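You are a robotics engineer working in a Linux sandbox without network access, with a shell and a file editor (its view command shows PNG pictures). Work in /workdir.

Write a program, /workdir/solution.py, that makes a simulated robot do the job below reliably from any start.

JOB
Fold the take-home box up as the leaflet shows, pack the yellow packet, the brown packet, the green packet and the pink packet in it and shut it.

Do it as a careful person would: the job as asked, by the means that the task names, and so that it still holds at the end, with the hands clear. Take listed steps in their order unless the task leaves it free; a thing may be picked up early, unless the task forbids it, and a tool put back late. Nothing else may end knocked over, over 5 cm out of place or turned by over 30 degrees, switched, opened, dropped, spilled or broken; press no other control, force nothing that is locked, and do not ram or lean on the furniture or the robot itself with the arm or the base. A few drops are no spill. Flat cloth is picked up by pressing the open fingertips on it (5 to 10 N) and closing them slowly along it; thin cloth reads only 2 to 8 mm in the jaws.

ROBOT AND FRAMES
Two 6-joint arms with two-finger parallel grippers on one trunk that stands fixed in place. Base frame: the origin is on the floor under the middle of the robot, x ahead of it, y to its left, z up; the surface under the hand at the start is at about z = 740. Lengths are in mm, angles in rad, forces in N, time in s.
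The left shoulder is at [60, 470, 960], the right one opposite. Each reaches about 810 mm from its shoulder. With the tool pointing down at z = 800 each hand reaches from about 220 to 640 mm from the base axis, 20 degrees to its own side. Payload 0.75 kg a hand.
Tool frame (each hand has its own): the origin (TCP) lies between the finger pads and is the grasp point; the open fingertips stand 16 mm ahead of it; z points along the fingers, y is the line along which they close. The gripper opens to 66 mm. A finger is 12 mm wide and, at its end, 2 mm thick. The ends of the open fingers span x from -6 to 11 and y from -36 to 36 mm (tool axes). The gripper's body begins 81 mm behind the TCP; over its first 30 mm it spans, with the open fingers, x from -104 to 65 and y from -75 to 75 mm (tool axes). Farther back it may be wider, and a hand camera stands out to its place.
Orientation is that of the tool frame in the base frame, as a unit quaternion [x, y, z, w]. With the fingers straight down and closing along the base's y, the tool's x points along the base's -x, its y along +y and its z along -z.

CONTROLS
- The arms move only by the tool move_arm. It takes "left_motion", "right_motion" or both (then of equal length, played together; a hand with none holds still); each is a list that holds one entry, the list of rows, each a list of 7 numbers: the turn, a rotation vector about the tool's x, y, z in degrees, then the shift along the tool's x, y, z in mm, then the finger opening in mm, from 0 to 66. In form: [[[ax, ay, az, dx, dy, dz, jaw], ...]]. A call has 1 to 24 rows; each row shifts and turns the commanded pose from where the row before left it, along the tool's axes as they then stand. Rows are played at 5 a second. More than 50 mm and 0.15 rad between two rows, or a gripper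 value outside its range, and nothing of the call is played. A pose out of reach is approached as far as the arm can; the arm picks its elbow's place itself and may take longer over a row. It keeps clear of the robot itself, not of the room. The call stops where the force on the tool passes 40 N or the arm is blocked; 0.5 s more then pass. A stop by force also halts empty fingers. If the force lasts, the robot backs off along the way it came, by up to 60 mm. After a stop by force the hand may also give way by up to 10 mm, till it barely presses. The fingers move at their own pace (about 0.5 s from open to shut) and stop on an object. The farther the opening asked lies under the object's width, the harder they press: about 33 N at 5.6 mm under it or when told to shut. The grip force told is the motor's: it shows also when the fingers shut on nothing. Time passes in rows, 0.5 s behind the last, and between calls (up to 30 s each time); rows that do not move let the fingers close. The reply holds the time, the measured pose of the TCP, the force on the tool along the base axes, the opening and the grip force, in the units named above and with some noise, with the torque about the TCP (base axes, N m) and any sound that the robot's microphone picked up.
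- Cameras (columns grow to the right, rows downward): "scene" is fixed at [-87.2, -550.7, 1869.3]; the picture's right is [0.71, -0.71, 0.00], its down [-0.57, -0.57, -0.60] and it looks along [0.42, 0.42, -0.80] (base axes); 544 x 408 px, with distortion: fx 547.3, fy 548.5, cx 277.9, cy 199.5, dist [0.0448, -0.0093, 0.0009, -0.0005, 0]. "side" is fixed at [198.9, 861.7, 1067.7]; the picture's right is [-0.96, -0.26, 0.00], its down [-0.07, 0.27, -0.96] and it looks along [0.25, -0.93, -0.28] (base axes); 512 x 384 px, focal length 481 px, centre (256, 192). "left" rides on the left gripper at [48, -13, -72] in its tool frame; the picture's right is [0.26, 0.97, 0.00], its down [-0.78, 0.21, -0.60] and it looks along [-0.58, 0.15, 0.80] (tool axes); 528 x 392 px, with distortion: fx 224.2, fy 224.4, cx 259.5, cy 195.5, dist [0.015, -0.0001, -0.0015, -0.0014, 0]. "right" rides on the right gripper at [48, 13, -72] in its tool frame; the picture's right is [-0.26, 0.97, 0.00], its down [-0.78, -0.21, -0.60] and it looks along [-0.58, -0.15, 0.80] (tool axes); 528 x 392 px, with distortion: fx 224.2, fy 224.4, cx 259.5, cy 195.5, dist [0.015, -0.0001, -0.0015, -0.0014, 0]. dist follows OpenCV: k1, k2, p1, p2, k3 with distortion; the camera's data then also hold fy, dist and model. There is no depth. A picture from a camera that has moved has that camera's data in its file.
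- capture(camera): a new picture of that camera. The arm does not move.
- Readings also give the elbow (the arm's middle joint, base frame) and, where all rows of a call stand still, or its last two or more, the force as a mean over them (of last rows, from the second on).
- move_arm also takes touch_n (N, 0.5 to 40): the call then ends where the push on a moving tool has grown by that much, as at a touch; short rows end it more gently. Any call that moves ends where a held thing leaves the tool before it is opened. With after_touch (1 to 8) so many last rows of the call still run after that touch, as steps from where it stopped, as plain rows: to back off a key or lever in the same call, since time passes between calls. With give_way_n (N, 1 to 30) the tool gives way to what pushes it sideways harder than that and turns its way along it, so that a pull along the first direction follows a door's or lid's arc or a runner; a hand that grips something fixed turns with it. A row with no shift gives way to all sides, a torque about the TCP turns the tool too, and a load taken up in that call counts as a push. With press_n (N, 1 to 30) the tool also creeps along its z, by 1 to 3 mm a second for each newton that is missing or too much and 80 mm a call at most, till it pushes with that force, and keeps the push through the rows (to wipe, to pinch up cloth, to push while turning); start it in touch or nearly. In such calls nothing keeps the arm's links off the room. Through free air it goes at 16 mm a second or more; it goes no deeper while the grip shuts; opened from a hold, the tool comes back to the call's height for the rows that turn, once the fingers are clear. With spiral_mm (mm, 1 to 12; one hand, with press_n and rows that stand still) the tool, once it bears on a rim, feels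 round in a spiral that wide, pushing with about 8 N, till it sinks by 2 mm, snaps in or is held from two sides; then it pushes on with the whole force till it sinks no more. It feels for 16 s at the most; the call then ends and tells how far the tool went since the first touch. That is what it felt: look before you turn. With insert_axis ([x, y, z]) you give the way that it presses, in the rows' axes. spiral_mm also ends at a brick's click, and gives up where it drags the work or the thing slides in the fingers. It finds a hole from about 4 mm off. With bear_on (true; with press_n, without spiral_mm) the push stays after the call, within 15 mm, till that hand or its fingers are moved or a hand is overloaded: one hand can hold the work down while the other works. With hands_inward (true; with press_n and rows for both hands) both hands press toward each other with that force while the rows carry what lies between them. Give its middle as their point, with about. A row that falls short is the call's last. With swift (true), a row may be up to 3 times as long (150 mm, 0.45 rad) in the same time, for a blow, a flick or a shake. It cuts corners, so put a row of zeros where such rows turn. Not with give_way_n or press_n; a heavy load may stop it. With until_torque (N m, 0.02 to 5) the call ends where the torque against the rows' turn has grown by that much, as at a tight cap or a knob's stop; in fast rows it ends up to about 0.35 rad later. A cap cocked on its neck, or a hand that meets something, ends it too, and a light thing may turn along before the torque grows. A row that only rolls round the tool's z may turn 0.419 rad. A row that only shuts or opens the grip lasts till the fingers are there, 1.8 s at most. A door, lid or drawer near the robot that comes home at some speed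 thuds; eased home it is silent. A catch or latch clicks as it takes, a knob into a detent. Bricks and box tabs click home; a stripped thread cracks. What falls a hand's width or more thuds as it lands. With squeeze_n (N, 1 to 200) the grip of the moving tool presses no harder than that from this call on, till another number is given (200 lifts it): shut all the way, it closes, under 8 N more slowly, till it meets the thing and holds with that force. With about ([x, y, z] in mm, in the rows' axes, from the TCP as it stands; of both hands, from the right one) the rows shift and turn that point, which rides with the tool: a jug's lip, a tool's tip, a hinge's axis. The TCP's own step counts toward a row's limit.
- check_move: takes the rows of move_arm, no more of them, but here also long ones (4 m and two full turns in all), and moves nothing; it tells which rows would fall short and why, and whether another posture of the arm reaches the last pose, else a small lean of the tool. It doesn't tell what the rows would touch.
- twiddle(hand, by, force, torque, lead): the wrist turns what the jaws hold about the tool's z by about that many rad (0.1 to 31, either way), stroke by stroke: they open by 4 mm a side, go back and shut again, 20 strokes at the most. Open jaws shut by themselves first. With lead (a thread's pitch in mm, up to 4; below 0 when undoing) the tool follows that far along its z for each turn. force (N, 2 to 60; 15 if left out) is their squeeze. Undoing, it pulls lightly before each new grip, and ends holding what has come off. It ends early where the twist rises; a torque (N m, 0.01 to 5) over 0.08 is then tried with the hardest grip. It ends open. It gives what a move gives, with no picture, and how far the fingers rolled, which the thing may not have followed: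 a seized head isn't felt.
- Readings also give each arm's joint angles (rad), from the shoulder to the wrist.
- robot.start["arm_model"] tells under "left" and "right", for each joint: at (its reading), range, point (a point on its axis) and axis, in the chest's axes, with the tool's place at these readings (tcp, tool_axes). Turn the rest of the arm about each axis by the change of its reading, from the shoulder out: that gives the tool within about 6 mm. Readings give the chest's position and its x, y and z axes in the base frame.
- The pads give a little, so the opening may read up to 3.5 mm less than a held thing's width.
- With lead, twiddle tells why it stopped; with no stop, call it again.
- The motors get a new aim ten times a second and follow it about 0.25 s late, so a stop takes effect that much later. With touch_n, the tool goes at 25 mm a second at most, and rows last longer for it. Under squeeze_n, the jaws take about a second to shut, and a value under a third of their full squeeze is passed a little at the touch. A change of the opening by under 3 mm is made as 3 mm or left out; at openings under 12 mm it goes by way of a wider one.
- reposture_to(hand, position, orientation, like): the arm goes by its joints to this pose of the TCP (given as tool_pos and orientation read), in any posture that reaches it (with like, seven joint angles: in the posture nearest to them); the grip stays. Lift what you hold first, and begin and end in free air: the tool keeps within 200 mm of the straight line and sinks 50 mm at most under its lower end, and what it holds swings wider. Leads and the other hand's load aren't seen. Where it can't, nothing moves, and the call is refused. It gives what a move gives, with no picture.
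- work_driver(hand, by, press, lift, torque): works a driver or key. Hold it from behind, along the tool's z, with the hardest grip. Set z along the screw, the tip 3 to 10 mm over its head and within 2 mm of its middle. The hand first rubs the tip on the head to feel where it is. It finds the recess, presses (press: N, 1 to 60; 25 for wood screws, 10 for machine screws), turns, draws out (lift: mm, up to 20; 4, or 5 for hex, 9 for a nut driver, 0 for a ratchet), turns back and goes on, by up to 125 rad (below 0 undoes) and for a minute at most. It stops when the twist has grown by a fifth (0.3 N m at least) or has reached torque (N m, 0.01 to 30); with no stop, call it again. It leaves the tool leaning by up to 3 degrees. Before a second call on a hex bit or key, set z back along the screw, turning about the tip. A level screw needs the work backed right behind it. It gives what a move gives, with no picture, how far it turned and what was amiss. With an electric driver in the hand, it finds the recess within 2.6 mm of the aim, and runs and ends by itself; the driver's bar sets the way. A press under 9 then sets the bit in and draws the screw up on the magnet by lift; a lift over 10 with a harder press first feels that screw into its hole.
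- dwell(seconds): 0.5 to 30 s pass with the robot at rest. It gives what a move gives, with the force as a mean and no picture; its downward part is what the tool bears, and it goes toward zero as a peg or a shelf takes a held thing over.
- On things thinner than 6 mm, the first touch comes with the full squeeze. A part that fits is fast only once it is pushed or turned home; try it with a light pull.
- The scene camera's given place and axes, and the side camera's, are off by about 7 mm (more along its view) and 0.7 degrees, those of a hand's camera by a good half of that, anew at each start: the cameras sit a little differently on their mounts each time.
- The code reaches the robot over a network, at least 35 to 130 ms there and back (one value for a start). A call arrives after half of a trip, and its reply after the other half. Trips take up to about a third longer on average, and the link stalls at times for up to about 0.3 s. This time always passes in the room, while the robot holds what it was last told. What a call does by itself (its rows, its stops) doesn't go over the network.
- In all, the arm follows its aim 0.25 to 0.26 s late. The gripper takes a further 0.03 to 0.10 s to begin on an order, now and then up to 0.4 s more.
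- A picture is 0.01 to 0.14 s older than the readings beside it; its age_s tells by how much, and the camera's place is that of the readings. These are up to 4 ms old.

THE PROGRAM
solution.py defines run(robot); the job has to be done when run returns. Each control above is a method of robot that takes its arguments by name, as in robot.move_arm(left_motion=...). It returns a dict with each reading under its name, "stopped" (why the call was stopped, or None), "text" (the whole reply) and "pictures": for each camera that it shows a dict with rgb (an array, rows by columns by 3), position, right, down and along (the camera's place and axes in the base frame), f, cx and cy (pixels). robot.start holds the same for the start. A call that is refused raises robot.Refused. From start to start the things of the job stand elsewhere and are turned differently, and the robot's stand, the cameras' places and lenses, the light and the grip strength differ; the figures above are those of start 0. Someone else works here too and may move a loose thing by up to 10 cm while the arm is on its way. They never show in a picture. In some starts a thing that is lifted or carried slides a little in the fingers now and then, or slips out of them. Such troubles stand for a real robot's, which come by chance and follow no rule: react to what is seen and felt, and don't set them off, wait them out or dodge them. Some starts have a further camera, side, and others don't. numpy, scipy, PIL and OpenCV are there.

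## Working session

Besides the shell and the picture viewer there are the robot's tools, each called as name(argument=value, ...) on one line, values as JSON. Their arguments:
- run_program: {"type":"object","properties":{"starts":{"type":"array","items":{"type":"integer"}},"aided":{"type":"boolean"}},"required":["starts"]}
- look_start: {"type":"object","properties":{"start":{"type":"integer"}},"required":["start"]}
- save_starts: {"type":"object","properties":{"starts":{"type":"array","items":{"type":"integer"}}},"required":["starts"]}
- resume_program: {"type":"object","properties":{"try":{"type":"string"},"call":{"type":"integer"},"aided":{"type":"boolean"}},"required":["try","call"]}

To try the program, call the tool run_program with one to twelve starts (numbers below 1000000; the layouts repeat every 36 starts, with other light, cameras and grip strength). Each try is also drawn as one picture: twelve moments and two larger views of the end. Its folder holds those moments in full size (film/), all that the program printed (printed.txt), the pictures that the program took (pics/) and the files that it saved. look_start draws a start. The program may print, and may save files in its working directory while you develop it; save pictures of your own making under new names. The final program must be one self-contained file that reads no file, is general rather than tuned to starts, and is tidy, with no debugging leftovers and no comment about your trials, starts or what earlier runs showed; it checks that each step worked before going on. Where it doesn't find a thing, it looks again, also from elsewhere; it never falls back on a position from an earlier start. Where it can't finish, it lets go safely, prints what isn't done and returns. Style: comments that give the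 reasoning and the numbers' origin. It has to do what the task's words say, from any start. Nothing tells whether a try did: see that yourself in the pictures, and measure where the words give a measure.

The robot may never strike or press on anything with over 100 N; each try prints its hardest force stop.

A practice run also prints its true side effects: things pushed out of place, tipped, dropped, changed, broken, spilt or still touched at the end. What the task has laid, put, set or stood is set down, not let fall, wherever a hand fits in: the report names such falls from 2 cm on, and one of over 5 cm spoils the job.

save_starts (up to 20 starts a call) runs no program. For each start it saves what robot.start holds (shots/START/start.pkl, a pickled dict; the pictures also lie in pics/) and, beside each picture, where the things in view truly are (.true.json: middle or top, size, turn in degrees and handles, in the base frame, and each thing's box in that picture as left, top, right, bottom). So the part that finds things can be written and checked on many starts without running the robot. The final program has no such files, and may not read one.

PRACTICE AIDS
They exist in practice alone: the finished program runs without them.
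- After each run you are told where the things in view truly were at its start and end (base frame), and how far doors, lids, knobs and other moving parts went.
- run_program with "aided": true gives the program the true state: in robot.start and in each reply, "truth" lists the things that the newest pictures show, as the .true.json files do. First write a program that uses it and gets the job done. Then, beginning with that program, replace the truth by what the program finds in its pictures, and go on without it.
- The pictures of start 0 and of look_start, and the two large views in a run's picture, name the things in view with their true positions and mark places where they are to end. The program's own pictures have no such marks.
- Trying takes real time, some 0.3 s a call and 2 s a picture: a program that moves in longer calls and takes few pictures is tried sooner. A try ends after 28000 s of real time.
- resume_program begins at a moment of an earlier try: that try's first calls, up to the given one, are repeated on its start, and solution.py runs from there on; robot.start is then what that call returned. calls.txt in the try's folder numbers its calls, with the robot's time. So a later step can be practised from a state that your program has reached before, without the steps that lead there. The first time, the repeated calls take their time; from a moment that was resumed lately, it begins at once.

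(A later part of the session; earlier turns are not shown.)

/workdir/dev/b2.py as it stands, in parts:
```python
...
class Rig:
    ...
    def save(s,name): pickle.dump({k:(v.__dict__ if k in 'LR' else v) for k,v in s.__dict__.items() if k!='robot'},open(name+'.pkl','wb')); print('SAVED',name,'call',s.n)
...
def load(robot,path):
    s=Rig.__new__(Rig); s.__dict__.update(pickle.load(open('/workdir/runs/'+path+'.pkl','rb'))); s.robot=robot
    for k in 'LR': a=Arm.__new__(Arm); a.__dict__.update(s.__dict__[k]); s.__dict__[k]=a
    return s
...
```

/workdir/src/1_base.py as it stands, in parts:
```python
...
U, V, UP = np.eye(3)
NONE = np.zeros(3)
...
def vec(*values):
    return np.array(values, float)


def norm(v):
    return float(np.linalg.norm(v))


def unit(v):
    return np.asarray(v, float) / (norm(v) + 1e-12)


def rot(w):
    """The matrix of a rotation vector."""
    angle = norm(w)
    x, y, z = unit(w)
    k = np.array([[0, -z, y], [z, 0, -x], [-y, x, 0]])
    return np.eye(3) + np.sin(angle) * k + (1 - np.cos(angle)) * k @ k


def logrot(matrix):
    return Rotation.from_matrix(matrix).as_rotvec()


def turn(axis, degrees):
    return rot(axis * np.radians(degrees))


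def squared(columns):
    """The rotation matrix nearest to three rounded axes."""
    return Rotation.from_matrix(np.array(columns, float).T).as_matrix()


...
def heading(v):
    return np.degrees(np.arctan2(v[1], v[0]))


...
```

```bash
cd /workdir; cat dev/vis0.py dev/mkcal.py truthutil.py mont.py; cat t7.py
```

```text
import cv2
class Cam:
    def __init__(s,pic):
        s.rgb=pic['rgb']; s.h,s.w=s.rgb.shape[:2]
        s.f=np.array([pic['f'],pic.get('fy',pic['f'])]); s.c=np.array([pic['cx'],pic['cy']]); s.dist=np.array(pic.get('dist',[0]*5),float)
        s.p=np.array(pic['position'],float); s.R=Rot.from_matrix(np.array([pic['right'],pic['down'],pic['along']],float).T).as_matrix()
        s.img=cv2.GaussianBlur(s.rgb.astype(np.float32),(0,0),0.6)
    def pix(s,d):
        z=np.maximum(d[...,2],1e-3); x=np.clip(d[...,0]/z,-3,3); y=np.clip(d[...,1]/z,-3,3)
        k1,k2,p1,p2,_=s.dist; r=np.minimum(x*x+y*y,3); g=1+k1*r+k2*r*r
        return np.stack([x*g+2*p1*x*y+p2*(r+2*x*x),y*g+p1*(r+2*y*y)+2*p2*x*y],-1)*s.f+s.c
    def proj(s,P,p=None,R=None):
        return s.pix((P-(s.p if p is None else p))@(s.R if R is None else R))
    def inside(s,m,b=3): return (m[...,0]>b)&(m[...,0]<s.w-1-b)&(m[...,1]>b)&(m[...,1]<s.h-1-b)
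def sample(img,m):
    m=m.astype(np.float32)
    return cv2.remap(img,m[...,0],m[...,1],cv2.INTER_LINEAR,borderMode=cv2.BORDER_REPLICATE)
def chroma(img):
    L=np.log(img+6.0)
    return np.stack([L[...,0]-L[...,2],L[...,1]-.5*(L[...,0]+L[...,2]),L.mean(-1)],-1)
HALF=[(0,-176.2),(31.5,-176.2),(34,-179.1),(65,-179.1),(67.5,-176.2),(85.6,-176.2),(88.8,-129.6),(94.3,-129.6),(94.3,-138.7),(123.3,-138.7),(133,-119.3),(133,-83.2),(135,-83.2),(135,83.2),(133,83.2),(133,114),(123.3,133.4),(94.3,133.4),(87,135.7),(93,136.8),(101,143),(111,154.5),(121,174),(121,272),(87,285),(87,293),(81.7,293),(69.3,328),(0,328)]
def flat_model(step=5):
    P=[];T=[];K=[];I=[]
    def add(a,b,kind,i):
        a=np.array(a,float);b=np.array(b,float);L=np.linalg.norm(b-a)
        if L<7: return
        n=int(max(1,round((L-4)/step)))
        for sg in(1,-1):
            for t in (2+(np.arange(n)+.5)/n*(L-4))/L:
                P.append([*((a+t*(b-a))*[sg,1]),3]);T.append([*((b-a)/L*[sg,1]*sg),0]);K.append(kind);I.append(i)
    for i,(a,b) in enumerate(zip(HALF[:-1],HALF[1:])): add(a,b,0,i)
    S=[(31.5,-82.1),(31.5,-77.6),(68,-77.6),(68,-82.1),(31.5,-82.1)]
    for i,(a,b) in enumerate(zip(S[:-1],S[1:])): add(a,b,0,100+i)
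    for i,(a,b) in enumerate([((91.5,-80),(91.5,80)),((0,86.5),(88,86.5)),((0,129.8),(84,129.8)),((86,140),(86,280)),((0,293),(80,293)),((96,83.2),(130,83.2)),((96,-83.2),(130,-83.2)),((0,-86.5),(28,-86.5)),((93.3,-126),(93.3,-90)),((92.9,88),(92.9,128))]): add(a,b,1,200+i)
    return np.array(P),np.array(T),np.array(K),np.array(I)
def box_T(b):
    return rot([0,0,b[2]]),np.array([b[0],b[1],740.])
def card_map(cam,Rb,pb,p,R):
    g=np.array([[u,v,3] for u in np.arange(-80,81,10.) for v in np.arange(-150,290,10.)])
    m=cam.proj(g@Rb.T+pb,p,R); m=m[cam.inside(m)]
    C=chroma(cam.img); v=sample(C,m[None])[0]; v=v[v[:,2]>np.percentile(v[:,2],85)-.6]
    mu=np.median(v,0); d=C-mu
    D=np.sqrt((d[...,0]/.22)**2+(d[...,1]/.12)**2+(np.where(d[...,2]<0,d[...,2]/.9,d[...,2]/.5))**2)
    return (1/(1+D**4)).astype(np.float32),C
def measure(cam,card,C,Pw,Tw,K,p,R,rng):
    m=cam.proj(Pw,p,R); t=cam.proj(Pw+Tw,p,R)-m; sc=np.linalg.norm(t,axis=1); t/=sc[:,None]+1e-9
    n=np.stack([-t[:,1],t[:,0]],1)
    ok=cam.inside(m,4)&((Pw-p)@R[:,2]>30)
    o=np.arange(-rng-4,rng+4.01,.5); M=m[:,None]+o[None,:,None]*n[:,None]
    pr=sum(sample(card,M+k*t[:,None]) for k in(-1,0,1))/3
    pc=sum(sample(cam.img,M+k*t[:,None]) for k in(-2,-1,0,1,2))/5
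    N=len(o); i=np.arange(8,N-8)
    inn=(pr[:,i-3]+pr[:,i-5])/2; out=np.minimum(pr[:,i+3],pr[:,i+1]+.4)
    dark=pc[:,i+7].mean(-1)<.35*pc[:,i-4].mean(-1)
    g=np.linalg.norm((pc[:,i+1]-pc[:,i-1])@np.array([[.5,.3,-.8],[.5,.5,.5],[0,0,0]]).T*[2.5,1,1],axis=-1)
    s0=np.clip(inn-out,0,1)*g*np.where(dark&(pc[:,i+8].mean(-1)<.35*pc[:,i-4].mean(-1)),.0,1)
    lum=pc.mean(-1); s1=np.clip(np.minimum(lum[:,i-7],lum[:,i+7])-(lum[:,i-1]+lum[:,i]+lum[:,i+1])/3,0,None)*pr[:,i-7]*pr[:,i+7]
    s=np.where(K[:,None]==0,s0,s1)*np.exp(-.5*(o[i]/rng)**2)
    k=np.clip(s.argmax(1),1,len(i)-2); r=np.arange(len(k)); best=s[r,k]
    sub=np.where(K[:,None]==0,g,s1); a,b,c=sub[r,k-1],sub[r,k],sub[r,k+1]
    off=o[i][k]+.5*np.clip(.5*(a-c)/np.minimum(a-2*b+c,-1e-6),-1,1)
    ok&=(best>np.where(K==0,2.5,2.0))&cam.inside(m+off[:,None]*n,3)
    return m+off[:,None]*n,n,ok
def fit_flat(cam,b,model,p=None,R=None,ranges=(30,20,12,8,5,3,3),sp=8,sr=.06):
    P,T,K,I=model; Rb,pb=box_T(b); Pw=P@Rb.T+pb; Tw=T@Rb.T
    p0=cam.p if p is None else p; R0=cam.R if R is None else R; x=np.zeros(6)
    f=lambda x:(p0+x[:3],rot(x[3:])@R0)
    card,C=card_map(cam,Rb,pb,p0,R0)
    for rng in ranges:
        q,n,ok=measure(cam,card,C,Pw,Tw,K,*f(x),rng)
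        if rng>8: ok&=(K==0)&(I<100)
        for it in range(4):
            res=lambda x:((cam.proj(Pw[ok],*f(x))-q[ok])*n[ok]).sum(1)
            r=res(x); J=np.stack([(res(x+d)-r)/d.sum() for d in np.diag([.01]*3+[1e-5]*3)],1)
            sg=max(rng/4/(1+.3*it),.6); w=1/(1+(r/sg)**2)**2/sg**2*np.where(K[ok]==0,1,.5)*.3
            Pi=np.diag(1/np.array([sp]*3+[sr]*3)**2); H=J.T@(w[:,None]*J)+Pi
            x=x-np.linalg.solve(H,J.T@(w*r)+Pi@x)
    r=res(x)
    return dict(p=f(x)[0],R=f(x)[1],x=x,H=H,r=r,ok=ok,q=q,n=n,good=int((abs(r)<1).sum()),seen=int(cam.inside(cam.proj(Pw,*f(x))).sum()))
import sys,pickle; sys.path.insert(0,'dev'); sys.path.insert(0,'.')
exec(open('dev/arm.py').read()); Rot=Rotation
exec(open('dev/vis0.py').read())
from scipy.optimize import least_squares
np.set_printoptions(suppress=True,linewidth=200,precision=3)
OUT=pickle.load(open('v/fits.pkl','rb')); CAL={}
SIG=np.array([.02]*3+[.05]*3+[3]*3+[.007]*3+[2]*3+[.003]*3)
for s in [20,3,18]:
  D=pickle.load(open(f'runs/004_start{s}/log.pkl','rb'))
  for h in ['left','right']:
    A=Arm(h,D['start']); rows=[];i=-1
    for e in D['log']:
        if 'pic' in e: i+=1
        if e['h']!=h or 'pic' not in e: continue
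        F=OUT[s,i]
        if F['good']<.75*F['ok'].sum() or F['good']<120: continue
        q=np.array(e['r'][h+'_joint angles'])[JOINTS]; cam=Cam(e['pic']); p,R=A.pose(q,np.zeros(18))
        W=np.linalg.cholesky(np.linalg.inv(np.linalg.inv(F['H'])+np.diag([.3]*3+[.001]*3)**2)).T
        rows.append((q,R.T@(cam.p-p),R.T@cam.R,F,W))
    def res(x):
        c=x*SIG; o=[x]
        for q,mp,mR,F,W in rows:
            p,R=A.pose(q,c); o.append(W@np.r_[p+R@(mp+c[6:9])-F['p'],logrot(R@rot(c[9:12])@mR@F['R'].T)])
        return np.concatenate(o)
    r=least_squares(res,np.zeros(18)); CAL[s,h]=r.x*SIG; print(s,h,len(rows),r.cost,r.x*SIG, np.array([w[1] for w in rows]).std(0))
    C=np.linalg.inv(r.jac.T@r.jac); q=rows[5][0]
    J=np.array([(A.pose(q,(r.x+d*1e-3)*SIG)[0]-A.pose(q,r.x*SIG)[0])/1e-3 for d in np.eye(18)]).T; print('   tip sd',np.sqrt(np.diag(J@C@J.T)), A.range.T if s==20 else '')
pickle.dump(CAL,open('v/cal.pkl','wb'))
import json,pickle,numpy as np
def things(s):
    T={};P=[]
    for c in ['scene','left','right','side']:
        for x in json.load(open(f'shots/{s}/pics/000_{c}.true.json'))['things']:
            if x['name']=='packet':
                if not any(p['centre']==x['centre'] for p in P): P.append(x)
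            else: T[x['name']]=x
    return T,P
def boxpose(T):
    b=T['take-home box']; ys=[]
    for a,bb in [('left side','right side'),('left front ear','right front ear'),('left back ear','right back ear')]:
        if 'take-home box '+a in T and 'take-home box '+bb in T:
            for k in ['centre','pivot']:
                d=np.subtract(T['take-home box '+bb][k],T['take-home box '+a][k]); ys.append(np.arctan2(d[1],d[0]))
    y=np.mean(ys) if ys else np.radians(b['yaw'])
    return np.array([b['centre'][0],b['centre'][1],y])
import sys
from PIL import Image, ImageDraw
import os
def mont(files,out,cols=3,scale=1.0,rot=True):
    ims=[]
    for f in files:
        im=Image.open(f).convert('RGB')
        if rot and (f.endswith('_left.png') or f.endswith('_right.png')): im=im.rotate(180)
        if scale!=1: im=im.resize((int(im.width*scale),int(im.height*scale)),Image.LANCZOS)
        ImageDraw.Draw(im).text((3,3),os.path.basename(f),fill=(255,0,0))
        ims.append(im)
    w=max(i.width for i in ims);h=max(i.height for i in ims)
    cols=min(cols,len(ims))
    W=Image.new('RGB',(w*cols,h*((len(ims)+cols-1)//cols)))
    for k,i in enumerate(ims): W.paste(i,(w*(k%cols),h*(k//cols)))
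    W.save(out)
if __name__=='__main__':
    mont(sys.argv[3:],'v/m.png',int(sys.argv[1]),float(sys.argv[2]))
import pickle,sys,numpy as np,cv2
from scipy.spatial.transform import Rotation as Rot
exec(open('dev/arm.py').read()); exec(open('dev/vis0.py').read())
def rect(cam,step=4):
    X,Y=np.meshgrid(np.arange(900,100,-step),np.arange(650,-550,-step),indexing='ij')
    m=cam.proj(np.stack([X,Y,np.full(X.shape,740.)],-1)); return (sample(cam.img,m)*cam.inside(m,0)[...,None]).astype(np.uint8)
ims=[]
for s in range(int(sys.argv[1]),int(sys.argv[2])):
    st=pickle.load(open(f'shots/{s}/start.pkl','rb')); im=np.ascontiguousarray(rect(Cam(st['pictures']['scene'])))
    for y in(-200,-300,-400): cv2.line(im,((650-y)//4,0),((650-y)//4,200),(0,0,255),1)
    for x in(200,300): cv2.line(im,(0,(900-x)//4),(300,(900-x)//4),(0,0,255),1)
    cv2.putText(im,str(s),(3,14),0,.5,(255,0,0),2); ims.append(im)
cv2.imwrite('v/m.png',np.vstack([np.hstack(ims[i:i+6]) for i in range(0,len(ims),6)])[...,::-1])
```

```bash
cd /workdir; python3 mont.py 2 1.4 start0/pics/000_scene.png start0/pics/000_right.png start0/pics/000_left.png start0/pics/000_side.png; python3 - <<'E'
import json
d=json.load(open('/workdir/shots/0/pics/000_scene.true.json'))
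print(d.keys())
for x in d['things']: print(x)
E
```

```text
dict_keys(['time_s', 'things'])
{'name': 'take-home box', 'centre': [434.0, 80.0, 741.0], 'size': [183.0, 173.0, 3.0], 'yaw': -3.0, 'tilt': 0, 'foot_top_z': [740.0, 743.0], 'box': [203, 165, 302, 247]}
{'name': 'packet', 'centre': [293.0, -255.0, 752.0], 'size': [136.0, 30.0, 24.0], 'yaw': -106.0, 'tilt': 0, 'foot_top_z': [740.0, 764.0], 'box': [288, 299, 313, 327]}
{'name': 'take-home box inside', 'top': [434.0, 82.0, 743.0], 'size': [156.0, 136.0], 'yaw': -3.0}
{'name': 'packet', 'centre': [472.0, -328.0, 752.0], 'size': [136.0, 30.0, 24.0], 'yaw': 8.0, 'tilt': 0, 'foot_top_z': [740.0, 764.0], 'box': [366, 272, 410, 324]}
{'name': 'packet', 'centre': [619.0, -212.0, 752.0], 'size': [136.0, 30.0, 24.0], 'yaw': -97.0, 'tilt': 0, 'foot_top_z': [740.0, 764.0], 'box': [375, 208, 414, 250]}
{'name': 'packet', 'centre': [507.0, -196.0, 752.0], 'size': [136.0, 30.0, 24.0], 'yaw': -46.0, 'tilt': 0, 'foot_top_z': [740.0, 764.0], 'box': [326, 245, 377, 259]}
{'name': 'take-home box left side', 'centre': [321.0, 86.0, 741.0], 'moves': 'turns', 'axis': [0.05, 1.0, 0.0], 'pivot': [343.0, 84.0, 741.0], 'now': 0.0, 'shut_open': [90.0, 0.0], 'box': [190, 204, 246, 256]}
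{'name': 'take-home box left front ear', 'centre': [316.0, -25.0, 741.0], 'handles': [[324.0, -46.0, 741.0]], 'moves': 'turns', 'axis': [-1.0, 0.05, 0.0], 'pivot': [317.0, 2.0, 741.0], 'now': -0.0, 'shut_open': [90.0, 0.0], 'box': [233, 246, 260, 269]}
{'name': 'take-home box front wall', 'centre': [429.0, -28.0, 741.0], 'moves': 'turns', 'axis': [-1.0, 0.05, 0.0], 'pivot': [430.0, -6.0, 741.0], 'now': -0.0, 'shut_open': [90.0, 0.0], 'box': [247, 205, 314, 259]}
{'name': 'take-home box wall top', 'centre': [428.0, -53.0, 741.0], 'moves': 'turns', 'axis': [-1.0, 0.05, 0.0], 'pivot': [428.0, -49.0, 741.0], 'now': -0.0, 'shut_open': [90.0, 0.0], 'box': [260, 216, 314, 259]}
{'name': 'take-home box inner wall', 'centre': [427.0, -77.0, 741.0], 'handles': [[426.0, -90.0, 741.0]], 'moves': 'turns', 'axis': [-1.0, 0.05, 0.0], 'pivot': [428.0, -56.0, 741.0], 'now': 0.0, 'shut_open': [90.0, 0.0], 'box': [261, 217, 319, 270]}
{'name': 'take-home box left back ear', 'centre': [327.0, 193.0, 741.0], 'handles': [[336.0, 211.0, 741.0]], 'moves': 'turns', 'axis': [1.0, -0.05, 0.0], 'pivot': [325.0, 169.0, 741.0], 'now': 0.0, 'shut_open': [90.0, 0.0], 'box': [182, 193, 203, 213]}
{'name': 'take-home box back wall', 'centre': [439.0, 188.0, 741.0], 'moves': 'turns', 'axis': [1.0, -0.05, 0.0], 'pivot': [438.0, 167.0, 741.0], 'now': -0.0, 'shut_open': [90.0, 0.0], 'box': [193, 162, 258, 203]}
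{'name': 'take-home box right side', 'centre': [547.0, 75.0, 741.0], 'moves': 'turns', 'axis': [-0.05, -1.0, 0.0], 'pivot': [526.0, 76.0, 741.0], 'now': 0.0, 'shut_open': [90.0, 0.0], 'box': [258, 158, 314, 204]}
{'name': 'take-home box right front ear', 'centre': [542.0, -35.0, 741.0], 'handles': [[537.0, -56.0, 741.0]], 'moves': 'turns', 'axis': [-1.0, 0.05, 0.0], 'pivot': [544.0, -8.0, 741.0], 'now': -0.0, 'shut_open': [90.0, 0.0], 'box': [302, 195, 321, 215]}
{'name': 'take-home box right back ear', 'centre': [552.0, 182.0, 741.0], 'handles': [[549.0, 201.0, 741.0]], 'moves': 'turns', 'axis': [1.0, -0.05, 0.0], 'pivot': [552.0, 158.0, 741.0], 'now': 0.0, 'shut_open': [90.0, 0.0], 'box': [255, 152, 270, 166]}
```

View /workdir/v/m.png

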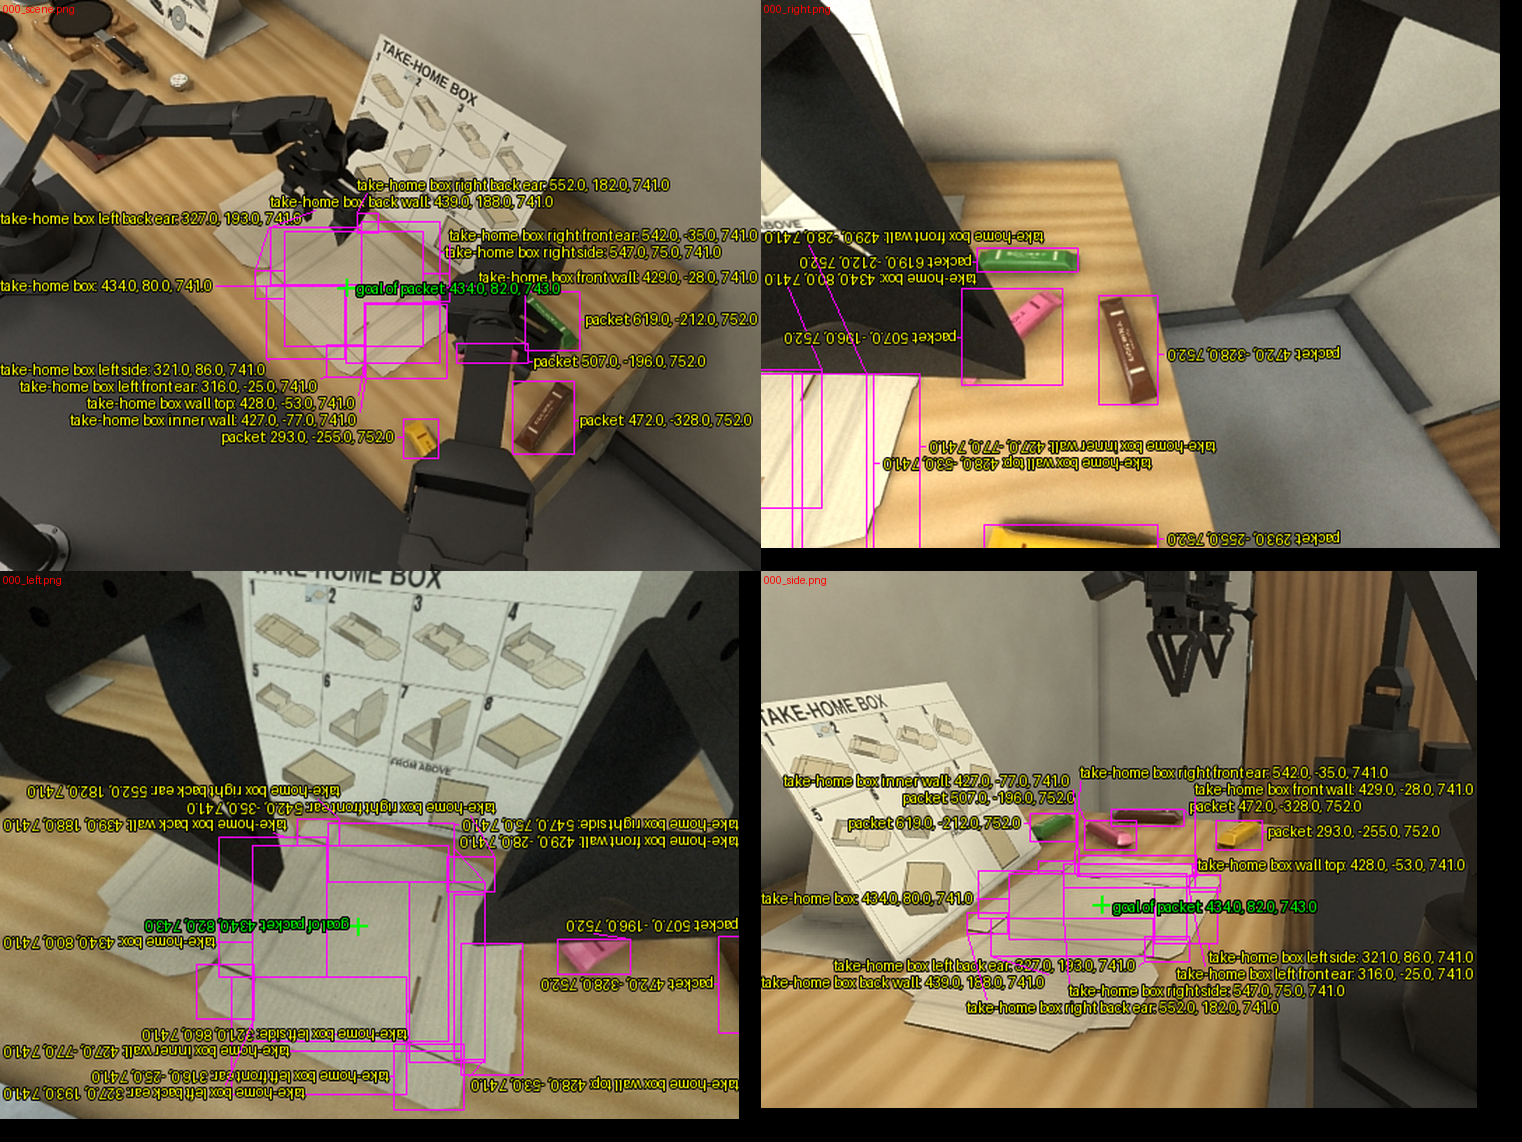

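```bash
cd /workdir; ls runs/03[2-9]*/pics/*.png runs/04*/pics/*.png | tr '\n' ' ' | sed 's/runs\///g; s/_start20\/pics//g'; echo; cat runs/046_start20/pics/$(ls runs/046_start20/pics | grep right.json | head -1); ls -la --time-style=full-iso runs/004_start*/printed.txt runs/003*/printed.txt
```

```text
032/000_left.png 032/000_right.png 032/000_scene.png 032/000_side.png 032/001_scene.png 032/013_scene.png 032/062_scene.png 032/102_scene.png 032/126_scene.png 032/159_scene.png 032/161_scene.png 032/162_right.png 032/163_left.png 033/161_scene.png 034/162_scene.png 034/171_scene.png 034/172_right.png 034/174_scene.png 035/175_scene.png 035/177_right.png 035/178_scene.png 035/187_right.png 035/188_scene.png 036/176_scene.png 036/177_scene.png 036/198_right.png 036/199_scene.png 037/176_scene.png 037/183_left.png 038/000_left.png 038/000_right.png 038/000_scene.png 038/000_side.png 038/001_scene.png 038/039_right.png 039/176_scene.png 039/177_scene.png 039/190_scene.png 040/191_scene.png 040/203_scene.png 040/207_scene.png 040/208_left.png 040/256_scene.png 041/258_scene.png 041/274_scene.png 041/279_scene.png 041/281_scene.png 041/287_scene.png 041/296_scene.png 041/299_scene.png 041/300_right.png 041/301_left.png 042/259_scene.png 042/275_scene.png 042/281_scene.png 042/283_scene.png 042/289_scene.png 042/298_scene.png 042/301_scene.png 042/302_right.png 042/303_left.png 043/259_scene.png 043/280_scene.png 043/286_scene.png 043/288_scene.png 043/294_scene.png 043/297_scene.png 043/304_scene.png 043/307_scene.png 043/308_right.png 043/309_left.png 044/265_scene.png 044/280_scene.png 044/285_scene.png 044/287_scene.png 044/298_scene.png 045/300_scene.png 045/307_scene.png 045/313_scene.png 045/317_scene.png 045/323_scene.png 045/324_right.png 046/294_right.png 046/298_right.png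 046/301_right.png 046/307_scene.png 046/311_right.png 046/315_right.png 046/318_right.png 046/324_scene.png 046/327_right.png 046/331_right.png 046/333_right.png 046/338_scene.png 046/342_right.png 046/346_right.png 046/349_right.png 046/354_scene.png 047/357_scene.png 047/369_scene.png 047/376_scene.png 047/382_scene.png 047/386_scene.png 047/392_scene.png 047/393_right.png 
{"position": [288.9, -328.2, 872.5], "right": [-0.9956, -0.0939, 0.0013], "down": [-0.0733, 0.7867, 0.613], "along": [-0.0585, 0.6102, -0.7901], "f": 224.2, "cx": 259.5, "cy": 195.5, "fy": 224.4, "dist": [0.015, -0.0001, -0.0015, -0.0014, 0], "model": "radial", "age_s": 0.106}-rw-r--r-- 1 agent agent 15894 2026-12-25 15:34:36.028926232 +0000 runs/003_start0/printed.txt
-rw-r--r-- 1 agent agent     0 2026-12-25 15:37:32.940417582 +0000 runs/004_start18/printed.txt
-rw-r--r-- 1 agent agent     0 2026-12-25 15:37:33.649910579 +0000 runs/004_start20/printed.txt
-rw-r--r-- 1 agent agent     0 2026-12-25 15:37:33.828417259 +0000 runs/004_start3/printed.txt
```

```bash
cd /workdir; python3 - <<'E'
from PIL import Image
R='runs/%s_start20/pics/%s.png'
a=[('032','062_scene'),('032','126_scene'),('040','256_scene'),('046','354_scene'),('047','369_scene'),('047','392_scene')]
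W=Image.new('RGB',(1560,1200))
for k,x in enumerate(a):
    W.paste(Image.open(R%x).crop((140,130,400,330)).resize((520,400),Image.LANCZOS),(520*(k%3),400*(k//3)))
for k,x in enumerate([('032','163_left'),('046','349_right'),('047','393_right')]):
    W.paste(Image.open(R%x).rotate(180),(520*k,800))
W.save('v/m.png')
E
```

```text
(no output)
```

View /workdir/v/m.png

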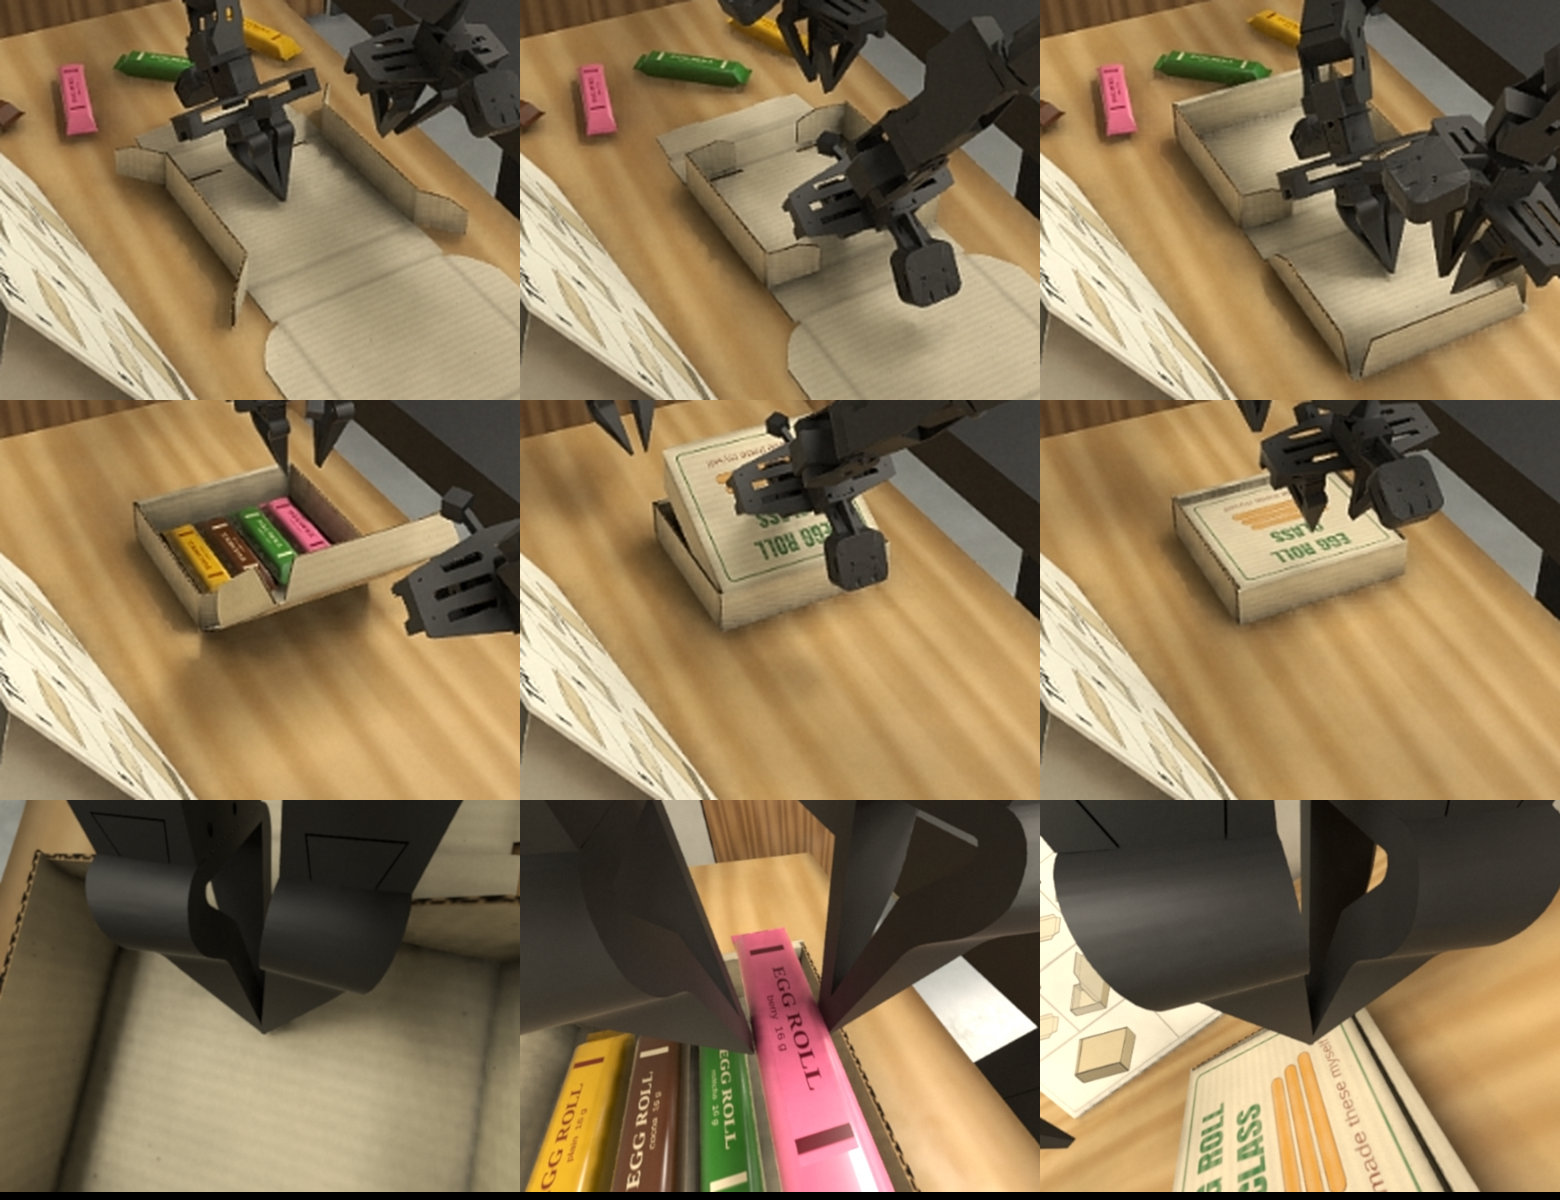

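```bash
cd /workdir; cat > src/3_arm.py <<'E'


# ------------------------------------------------------------------------------------ the arms
# The robot's readings are some mm and degrees off, and its joints are soft and stick. So each
# arm has a model that is calibrated from pictures, and its commands are led on by what the
# joints will lag. A wanted push is made by commanding as far beyond as the joints give under it.

JOINTS = [0, 1, 3, 4, 5, 6]         # the third of the seven readings belongs to no real joint
OPEN = 66.0
TIP = vec(3.5, 0, 16)               # middle of the fingertips in the tool frame, found by touch
TIP_HALF = 5.0                      # half the width of a fingertip
STIFFNESS = vec(145, 300, 296, 54, 90, 10)      # N m / rad, from pressing on the table
# Calibration: offsets of the six joints, shift and turn of the camera on its mount, shift and
# turn of the arm's foot. The spreads follow the errors that the robot's description gives.
ARM_SPREAD = np.repeat([0.02, 0.05, 3.0, 0.007, 2.0, 0.003], 3)

# Where the fingertips are to be, how the tool is turned, the opening and the push on the work.
Aim = namedtuple('Aim', 'tip axes jaw push', defaults=(None, None, NONE))


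class Arm:
    def __init__(self, name, start):
        model, chest = start['arm_model'][name], vec(*start['chest position'])
        self.name = name
        self.zero = np.array(model['at'])[JOINTS]
        self.axis = np.array([unit(model['axis'][j]) for j in JOINTS])
        self.pivot = np.array(model['point'])[JOINTS] + chest
        self.limits = np.array(model['range'])[JOINTS] + [0.04, -0.04]
        self.home = model['tcp'] + chest, squared(model['tool_axes'])
        self.calibration = np.zeros(18)
        self.lag = np.zeros(6)      # learnt on top of the friction model
        self.jaw = OPEN
        self.read(start)
        self.halt()

    def read(self, reply):
        def get(key):
            return reply[f'{self.name}_{key}']
        self.joints = np.array(get('joint angles'))[JOINTS]
        self.told = vec(*get('tool_pos')), Rotation.from_quat(get('orientation')).as_matrix()
        self.width = get('grip_width')

    def halt(self):
        """At the start and after a stop, the robot's command is where the arm stands."""
        self.command = self.told
        self.wanted = self.joints
        self.aim = Aim(*self.pose(), self.jaw)
        self.sense = np.zeros(6)    # the way in which each joint last moved
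        self.holding = False        # keeps the senses, so that friction doesn't eat the push
        self.lifting = False        # takes the shoulder's friction as spent downwards

    def chain(self, joints):
        """The TCP and tool axes as the robot reckons them, with the joints' axes and pivots."""
        turned, shift, axes, pivots = np.eye(3), NONE, [], []
        for axis, pivot, angle in zip(self.axis, self.pivot, joints - self.zero):
            axes.append(turned @ axis)
            pivots.append(turned @ pivot + shift)
            turned = turned @ rot(axis * angle)
            shift = pivots[-1] - turned @ pivot
        return turned @ self.home[0] + shift, turned @ self.home[1], np.array(axes), np.array(pivots)

    def pose(self, joints=None, calibration=None):
        """Where the fingertips truly are and how the tool is turned."""
        c = self.calibration if calibration is None else calibration
        tcp, axes = self.chain((self.joints if joints is None else joints) + c[:6])[:2]
        foot = rot(c[15:])
        return foot @ (tcp + axes @ TIP - self.pivot[0]) + self.pivot[0] + c[12:15], foot @ axes

    def solve(self, aim, joints):
        """The joint angles for an aim, near the given ones, and by how many mm they miss it."""
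        c = self.calibration
        foot = rot(c[15:])
        axes = foot.T @ aim.axes
        tcp = foot.T @ (aim.tip - self.pivot[0] - c[12:15]) + self.pivot[0] - axes @ TIP
        for _ in range(30):
            here, turned, spin, pivots = self.chain(joints + c[:6])
            error = np.r_[tcp - here, 200 * logrot(axes @ turned.T)]    # 200 mm: the hand's length
            if norm(error) < 0.03:
                break
            slope = np.vstack([np.cross(spin, here - pivots).T, 200 * spin.T])
            damping = np.eye(6) * (4 + 0.05 * error @ error)
            step = np.linalg.solve(slope.T @ slope + damping, slope.T @ error)
            joints, before = np.clip(joints + step, *self.limits.T), joints
            if norm(joints - before) < 2e-5:
                break
        return joints, norm(error)

    def posture(self, aim):
        """As solve, but from afar: elbow up, forearm unrolled and wrist bent down."""
        swing = np.radians(heading(aim.tip - self.pivot[0]) - heading(self.home[0] - self.pivot[0]))
        seed = vec(self.zero[0] + self.axis[0, 2] * swing, 0.7, 1.3, 0, 0.9, 0)
        axes = self.chain(seed)[1]
        seed[5] = np.radians(heading(axes.T @ aim.axes[:, 0])) * np.sign(self.axis[5] @ self.home[1][:, 2])
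        return self.solve(aim, np.clip(seed, *self.limits.T))

    def line(self, start, end, step):
        """Aims along the straight way, at most `step` mm and 0.11 rad apart."""
        spin = logrot(start.axes.T @ end.axes)
        count = int(max(norm(end.tip - start.tip) / step, norm(spin) / 0.11)) + 1
        return [Aim(start.tip + (end.tip - start.tip) * t, start.axes @ rot(spin * t),
                    start.jaw + (end.jaw - start.jaw) * t, start.push + (end.push - start.push) * t)
                for t in np.arange(1, count + 1) / count]

    def swing(self, end):
        """Aims along the straight way, with the tool turned as the joints take it most simply."""
        start, first, last = self.aim, self.wanted, self.posture(end)[0]
        count = int(max(norm(end.tip - start.tip) / 45, norm(last - first) / 0.14)) + 1
        return [Aim(start.tip + (end.tip - start.tip) * t, self.pose(first + (last - first) * t)[1],
                    start.jaw + (end.jaw - start.jaw) * t) for t in np.arange(1, count) / count] + [end]

    def friction(self, joints):
        """The middle and half the width of the band in which each joint sticks (rad), measured by
        moving it to and fro. The shoulder's band grows with the weight that it holds out."""
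        tcp, _, _, pivots = self.chain(joints)
        out = [norm((point - pivots[0])[:2]) / 1000 for point in (pivots[2], pivots[4], tcp)]
        load = 0.8 * out[0] + out[1] + 0.4 * out[2]
        return (vec(0, 14.7 - 27.5 * load, -4, 0, 3.4, 0) / 1000 + self.lag,
                vec(2.9, 7.8 + 14.5 * load, 6.4, 4.7, 3.5, 3.5) / 1000)

    def give(self, joints, push):
        tcp, axes, spin, pivots = self.chain(joints)
        return np.cross(spin, tcp + axes @ TIP - pivots) @ push / 1000 / STIFFNESS

    def rows(self, path):
        """For each aim of the path, the rows of move_arm that lead to it."""
        rows, joints = [], self.joints
        last = joints + self.give(joints, self.aim.push)
        for aim in path:
            joints = self.solve(aim, joints)[0]
            loaded = joints + self.give(joints, aim.push)
            if not self.holding:
                change = loaded - last
                self.sense = np.where(abs(change) > 1e-5, np.clip(change / 0.001, -1, 1), self.sense)
            if self.lifting:
                self.sense[1] = 1
            middle, half = self.friction(loaded)
            (tcp, axes), last = self.command, loaded
            self.command = self.chain(loaded + middle + half * self.sense)[:2]
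            shift, spin = self.command[0] - tcp, logrot(axes.T @ self.command[1])
            count = int(max(norm(shift) / 49, norm(spin) / 0.147)) + 1      # a row's limits
            rows.append([[*np.degrees(spin / count), *(shift / count @ axes @ rot(spin * k / count)),
                          np.clip(aim.jaw, 0, OPEN)] for k in range(count)])
            self.aim, self.jaw, self.wanted = aim, aim.jaw, joints
        return rows

    def learn(self):
        """After a move in free air, what the joints still lack is lag that the model missed."""
        self.lag += 0.8 * np.clip(self.wanted - self.joints, -0.03, 0.03) * (abs(self.sense) > 0.99)


def leaning(lean, towards):
    """Tool axes: fingers down, the hand leant over to a heading, camera on top, jaws level."""
    return turn(UP, towards) @ turn(V, lean) @ np.diag([-1.0, 1, -1])


def across(lean, outward=10):
    """Tool axes: jaws closing along v and the fingers pointing that far to +v and to +u."""
    return turn(U, lean) @ turn(V, -outward) @ np.diag([-1.0, 1, -1])


def finger(axes, side, jaw, corner=False):
    """From the middle of the fingertips to the one on the given side, or to its lower corner."""
    low = -TIP_HALF * np.sign(axes[2, 0]) * (corner and abs(axes[2, 0]) > 0.03)
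    return axes @ vec(low, np.sign(axes[:, 1] @ side) * jaw / 2, 0)
E
cat > t11.py <<'E'
import pickle,cv2
exec(open('src/1_base.py').read()); exec(open('src/2_box.py').read()); exec(open('src/3_arm.py').read())
np.set_printoptions(suppress=True,precision=3,linewidth=200)
print({(tuple(np.round(pickle.load(open(f'shots/{s}/start.pkl','rb'))['chest position'])),str(pickle.load(open(f'shots/{s}/start.pkl','rb'))['chest axes'])) for s in range(36)})
C=pickle.load(open('v/cal.pkl','rb')); ims=[]
for s in (20,3,18):
  D=pickle.load(open(f'runs/004_start{s}/log.pkl','rb'))
  for h in('left','right'):
    A=Arm(h,D['start']); E=[e for e in D['log'] if e['h']==h and 'pic' in e]; e=E[0]; pic=e['pic']; A.read(e['r'])
    p,R=A.pose(); mp=R.T@(pic['position']-p); mR=R.T@squared([pic['right'],pic['down'],pic['along']]); c=C[s,h]
    print(s,h,mp+TIP,c[6:12],A.width, A.limits[:,1] if s==20 else '')
    K=np.array([[pic['f'],0,pic['cx']],[0,pic['fy'],pic['cy']],[0,0,1]])
    im=np.max([cv2.undistort(e['pic']['rgb'],K,np.array(pic['dist'])) for e in E[::3]],0)
    for sg in(1,-1):
        X=np.array([[x,sg*y,z] for x in(-5,5) for y,z in((33,0),(34.5,0))]); d=(X-mp-c[6:9])@(rot(c[9:12])@mR); m=(d/d[:,2:])@K.T
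        o=m[:,:2].mean(0).round().astype(int)-[30,40]; cr=cv2.resize(im[o[1]:o[1]+60,o[0]:o[0]+60],None,fx=4,fy=4,interpolation=cv2.INTER_CUBIC); cr=(255*(cr/255.)**.6).astype(np.uint8)
        for k,x in enumerate(m): cv2.circle(cr,tuple(((x[:2]-o+.5)*4).round().astype(int).tolist()),2,[(255,0,0),(255,255,0),(0,255,0),(0,255,255)][k],-1)
        ims.append(cr)
cv2.imwrite('v/m.png',np.vstack([np.hstack(ims[i:i+4]) for i in(0,4,8)])[...,::-1])
A=Arm('left',D['start'])
for h in('left','right'):
  A=Arm(h,D['start'])
  for R in(leaning(33,90),leaning(35,-90),across(0),leaning(30,180),leaning(0,0),leaning(20,124),leaning(20,-124)): print(h,*A.posture(Aim(vec(378,0,760),R)))
E
python3 t11.py
```

```text
{((np.float64(-0.0), np.float64(0.0), np.float64(960.0)), '[[1.0, 0.0004, 0.0], [-0.0004, 1.0, 0.0], [0.0, 0.0, 1.0]]'), ((np.float64(-0.0), np.float64(0.0), np.float64(960.0)), '[[1.0, 0.0, 0.0], [0.0, 1.0, 0.0], [0.0, 0.0, 1.0]]')}
20 left [ 47.477 -12.349 -72.741] [ 5.442 -1.232 -3.395 -0.001 -0.003  0.   ] 65.9 [3.014 1.182 3.067 3.014 2.159 3.014]
20 right [ 48.741  12.679 -72.925] [-3.951 -1.44   3.803 -0.002 -0.001 -0.   ] 65.9 [3.014 1.182 3.067 3.014 2.159 3.014]
3 left [ 48.196 -12.973 -72.423] [-0.717  3.332 -0.043  0.003  0.005 -0.001] 65.9 
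3 right [ 48.448  12.857 -73.125] [-2.597  0.738  0.816  0.005 -0.003  0.   ] 65.9 
18 left [ 47.995 -13.081 -72.7  ] [-4.297 -0.198  4.571  0.003 -0.004  0.001] 66.0 
18 right [ 48.263  12.818 -73.169] [-3.992  2.283 -1.06   0.001 -0.001 -0.   ] 66.0 
left [0.833 0.752 1.546 0.798 0.538 1.767] 0.0069978692667098516
left [ 1.086  1.182  0.075 -0.337  2.159 -0.64 ] 102.44000642852342
left [ 1.027  0.92   1.066 -0.169  1.07   1.102] 0.00042063624924510844
left [ 1.156  0.852  1.312 -0.648  0.861 -1.584] 5.2678811594121484e-05
left [0.971 1.004 0.89  0.001 1.248 0.97 ] 0.0037833276805675406
left [0.976 0.751 1.451 0.002 0.589 3.014] 24.695477799931563
left [ 1.096  1.182  0.479 -0.305  1.602 -1.053] 31.40142665293477
right [ 1.081  1.182  0.075 -0.316  2.159 -0.63 ] 98.51925994477075
right [0.824 0.75  1.569 0.896 0.524 1.668] 0.01629955769107981
right [ 1.027  0.92   1.068 -0.169  1.07   1.102] 0.00041123792085292116
right [ 1.156  0.851  1.314 -0.649  0.86  -1.583] 5.330604461072598e-05
right [0.971 1.003 0.892 0.001 1.247 0.97 ] 0.003703710245309676
right [ 1.096  1.182  0.483 -0.305  1.601 -1.052] 30.4666224298582
right [0.976 0.751 1.453 0.002 0.588 3.014] 24.678354626581886
```

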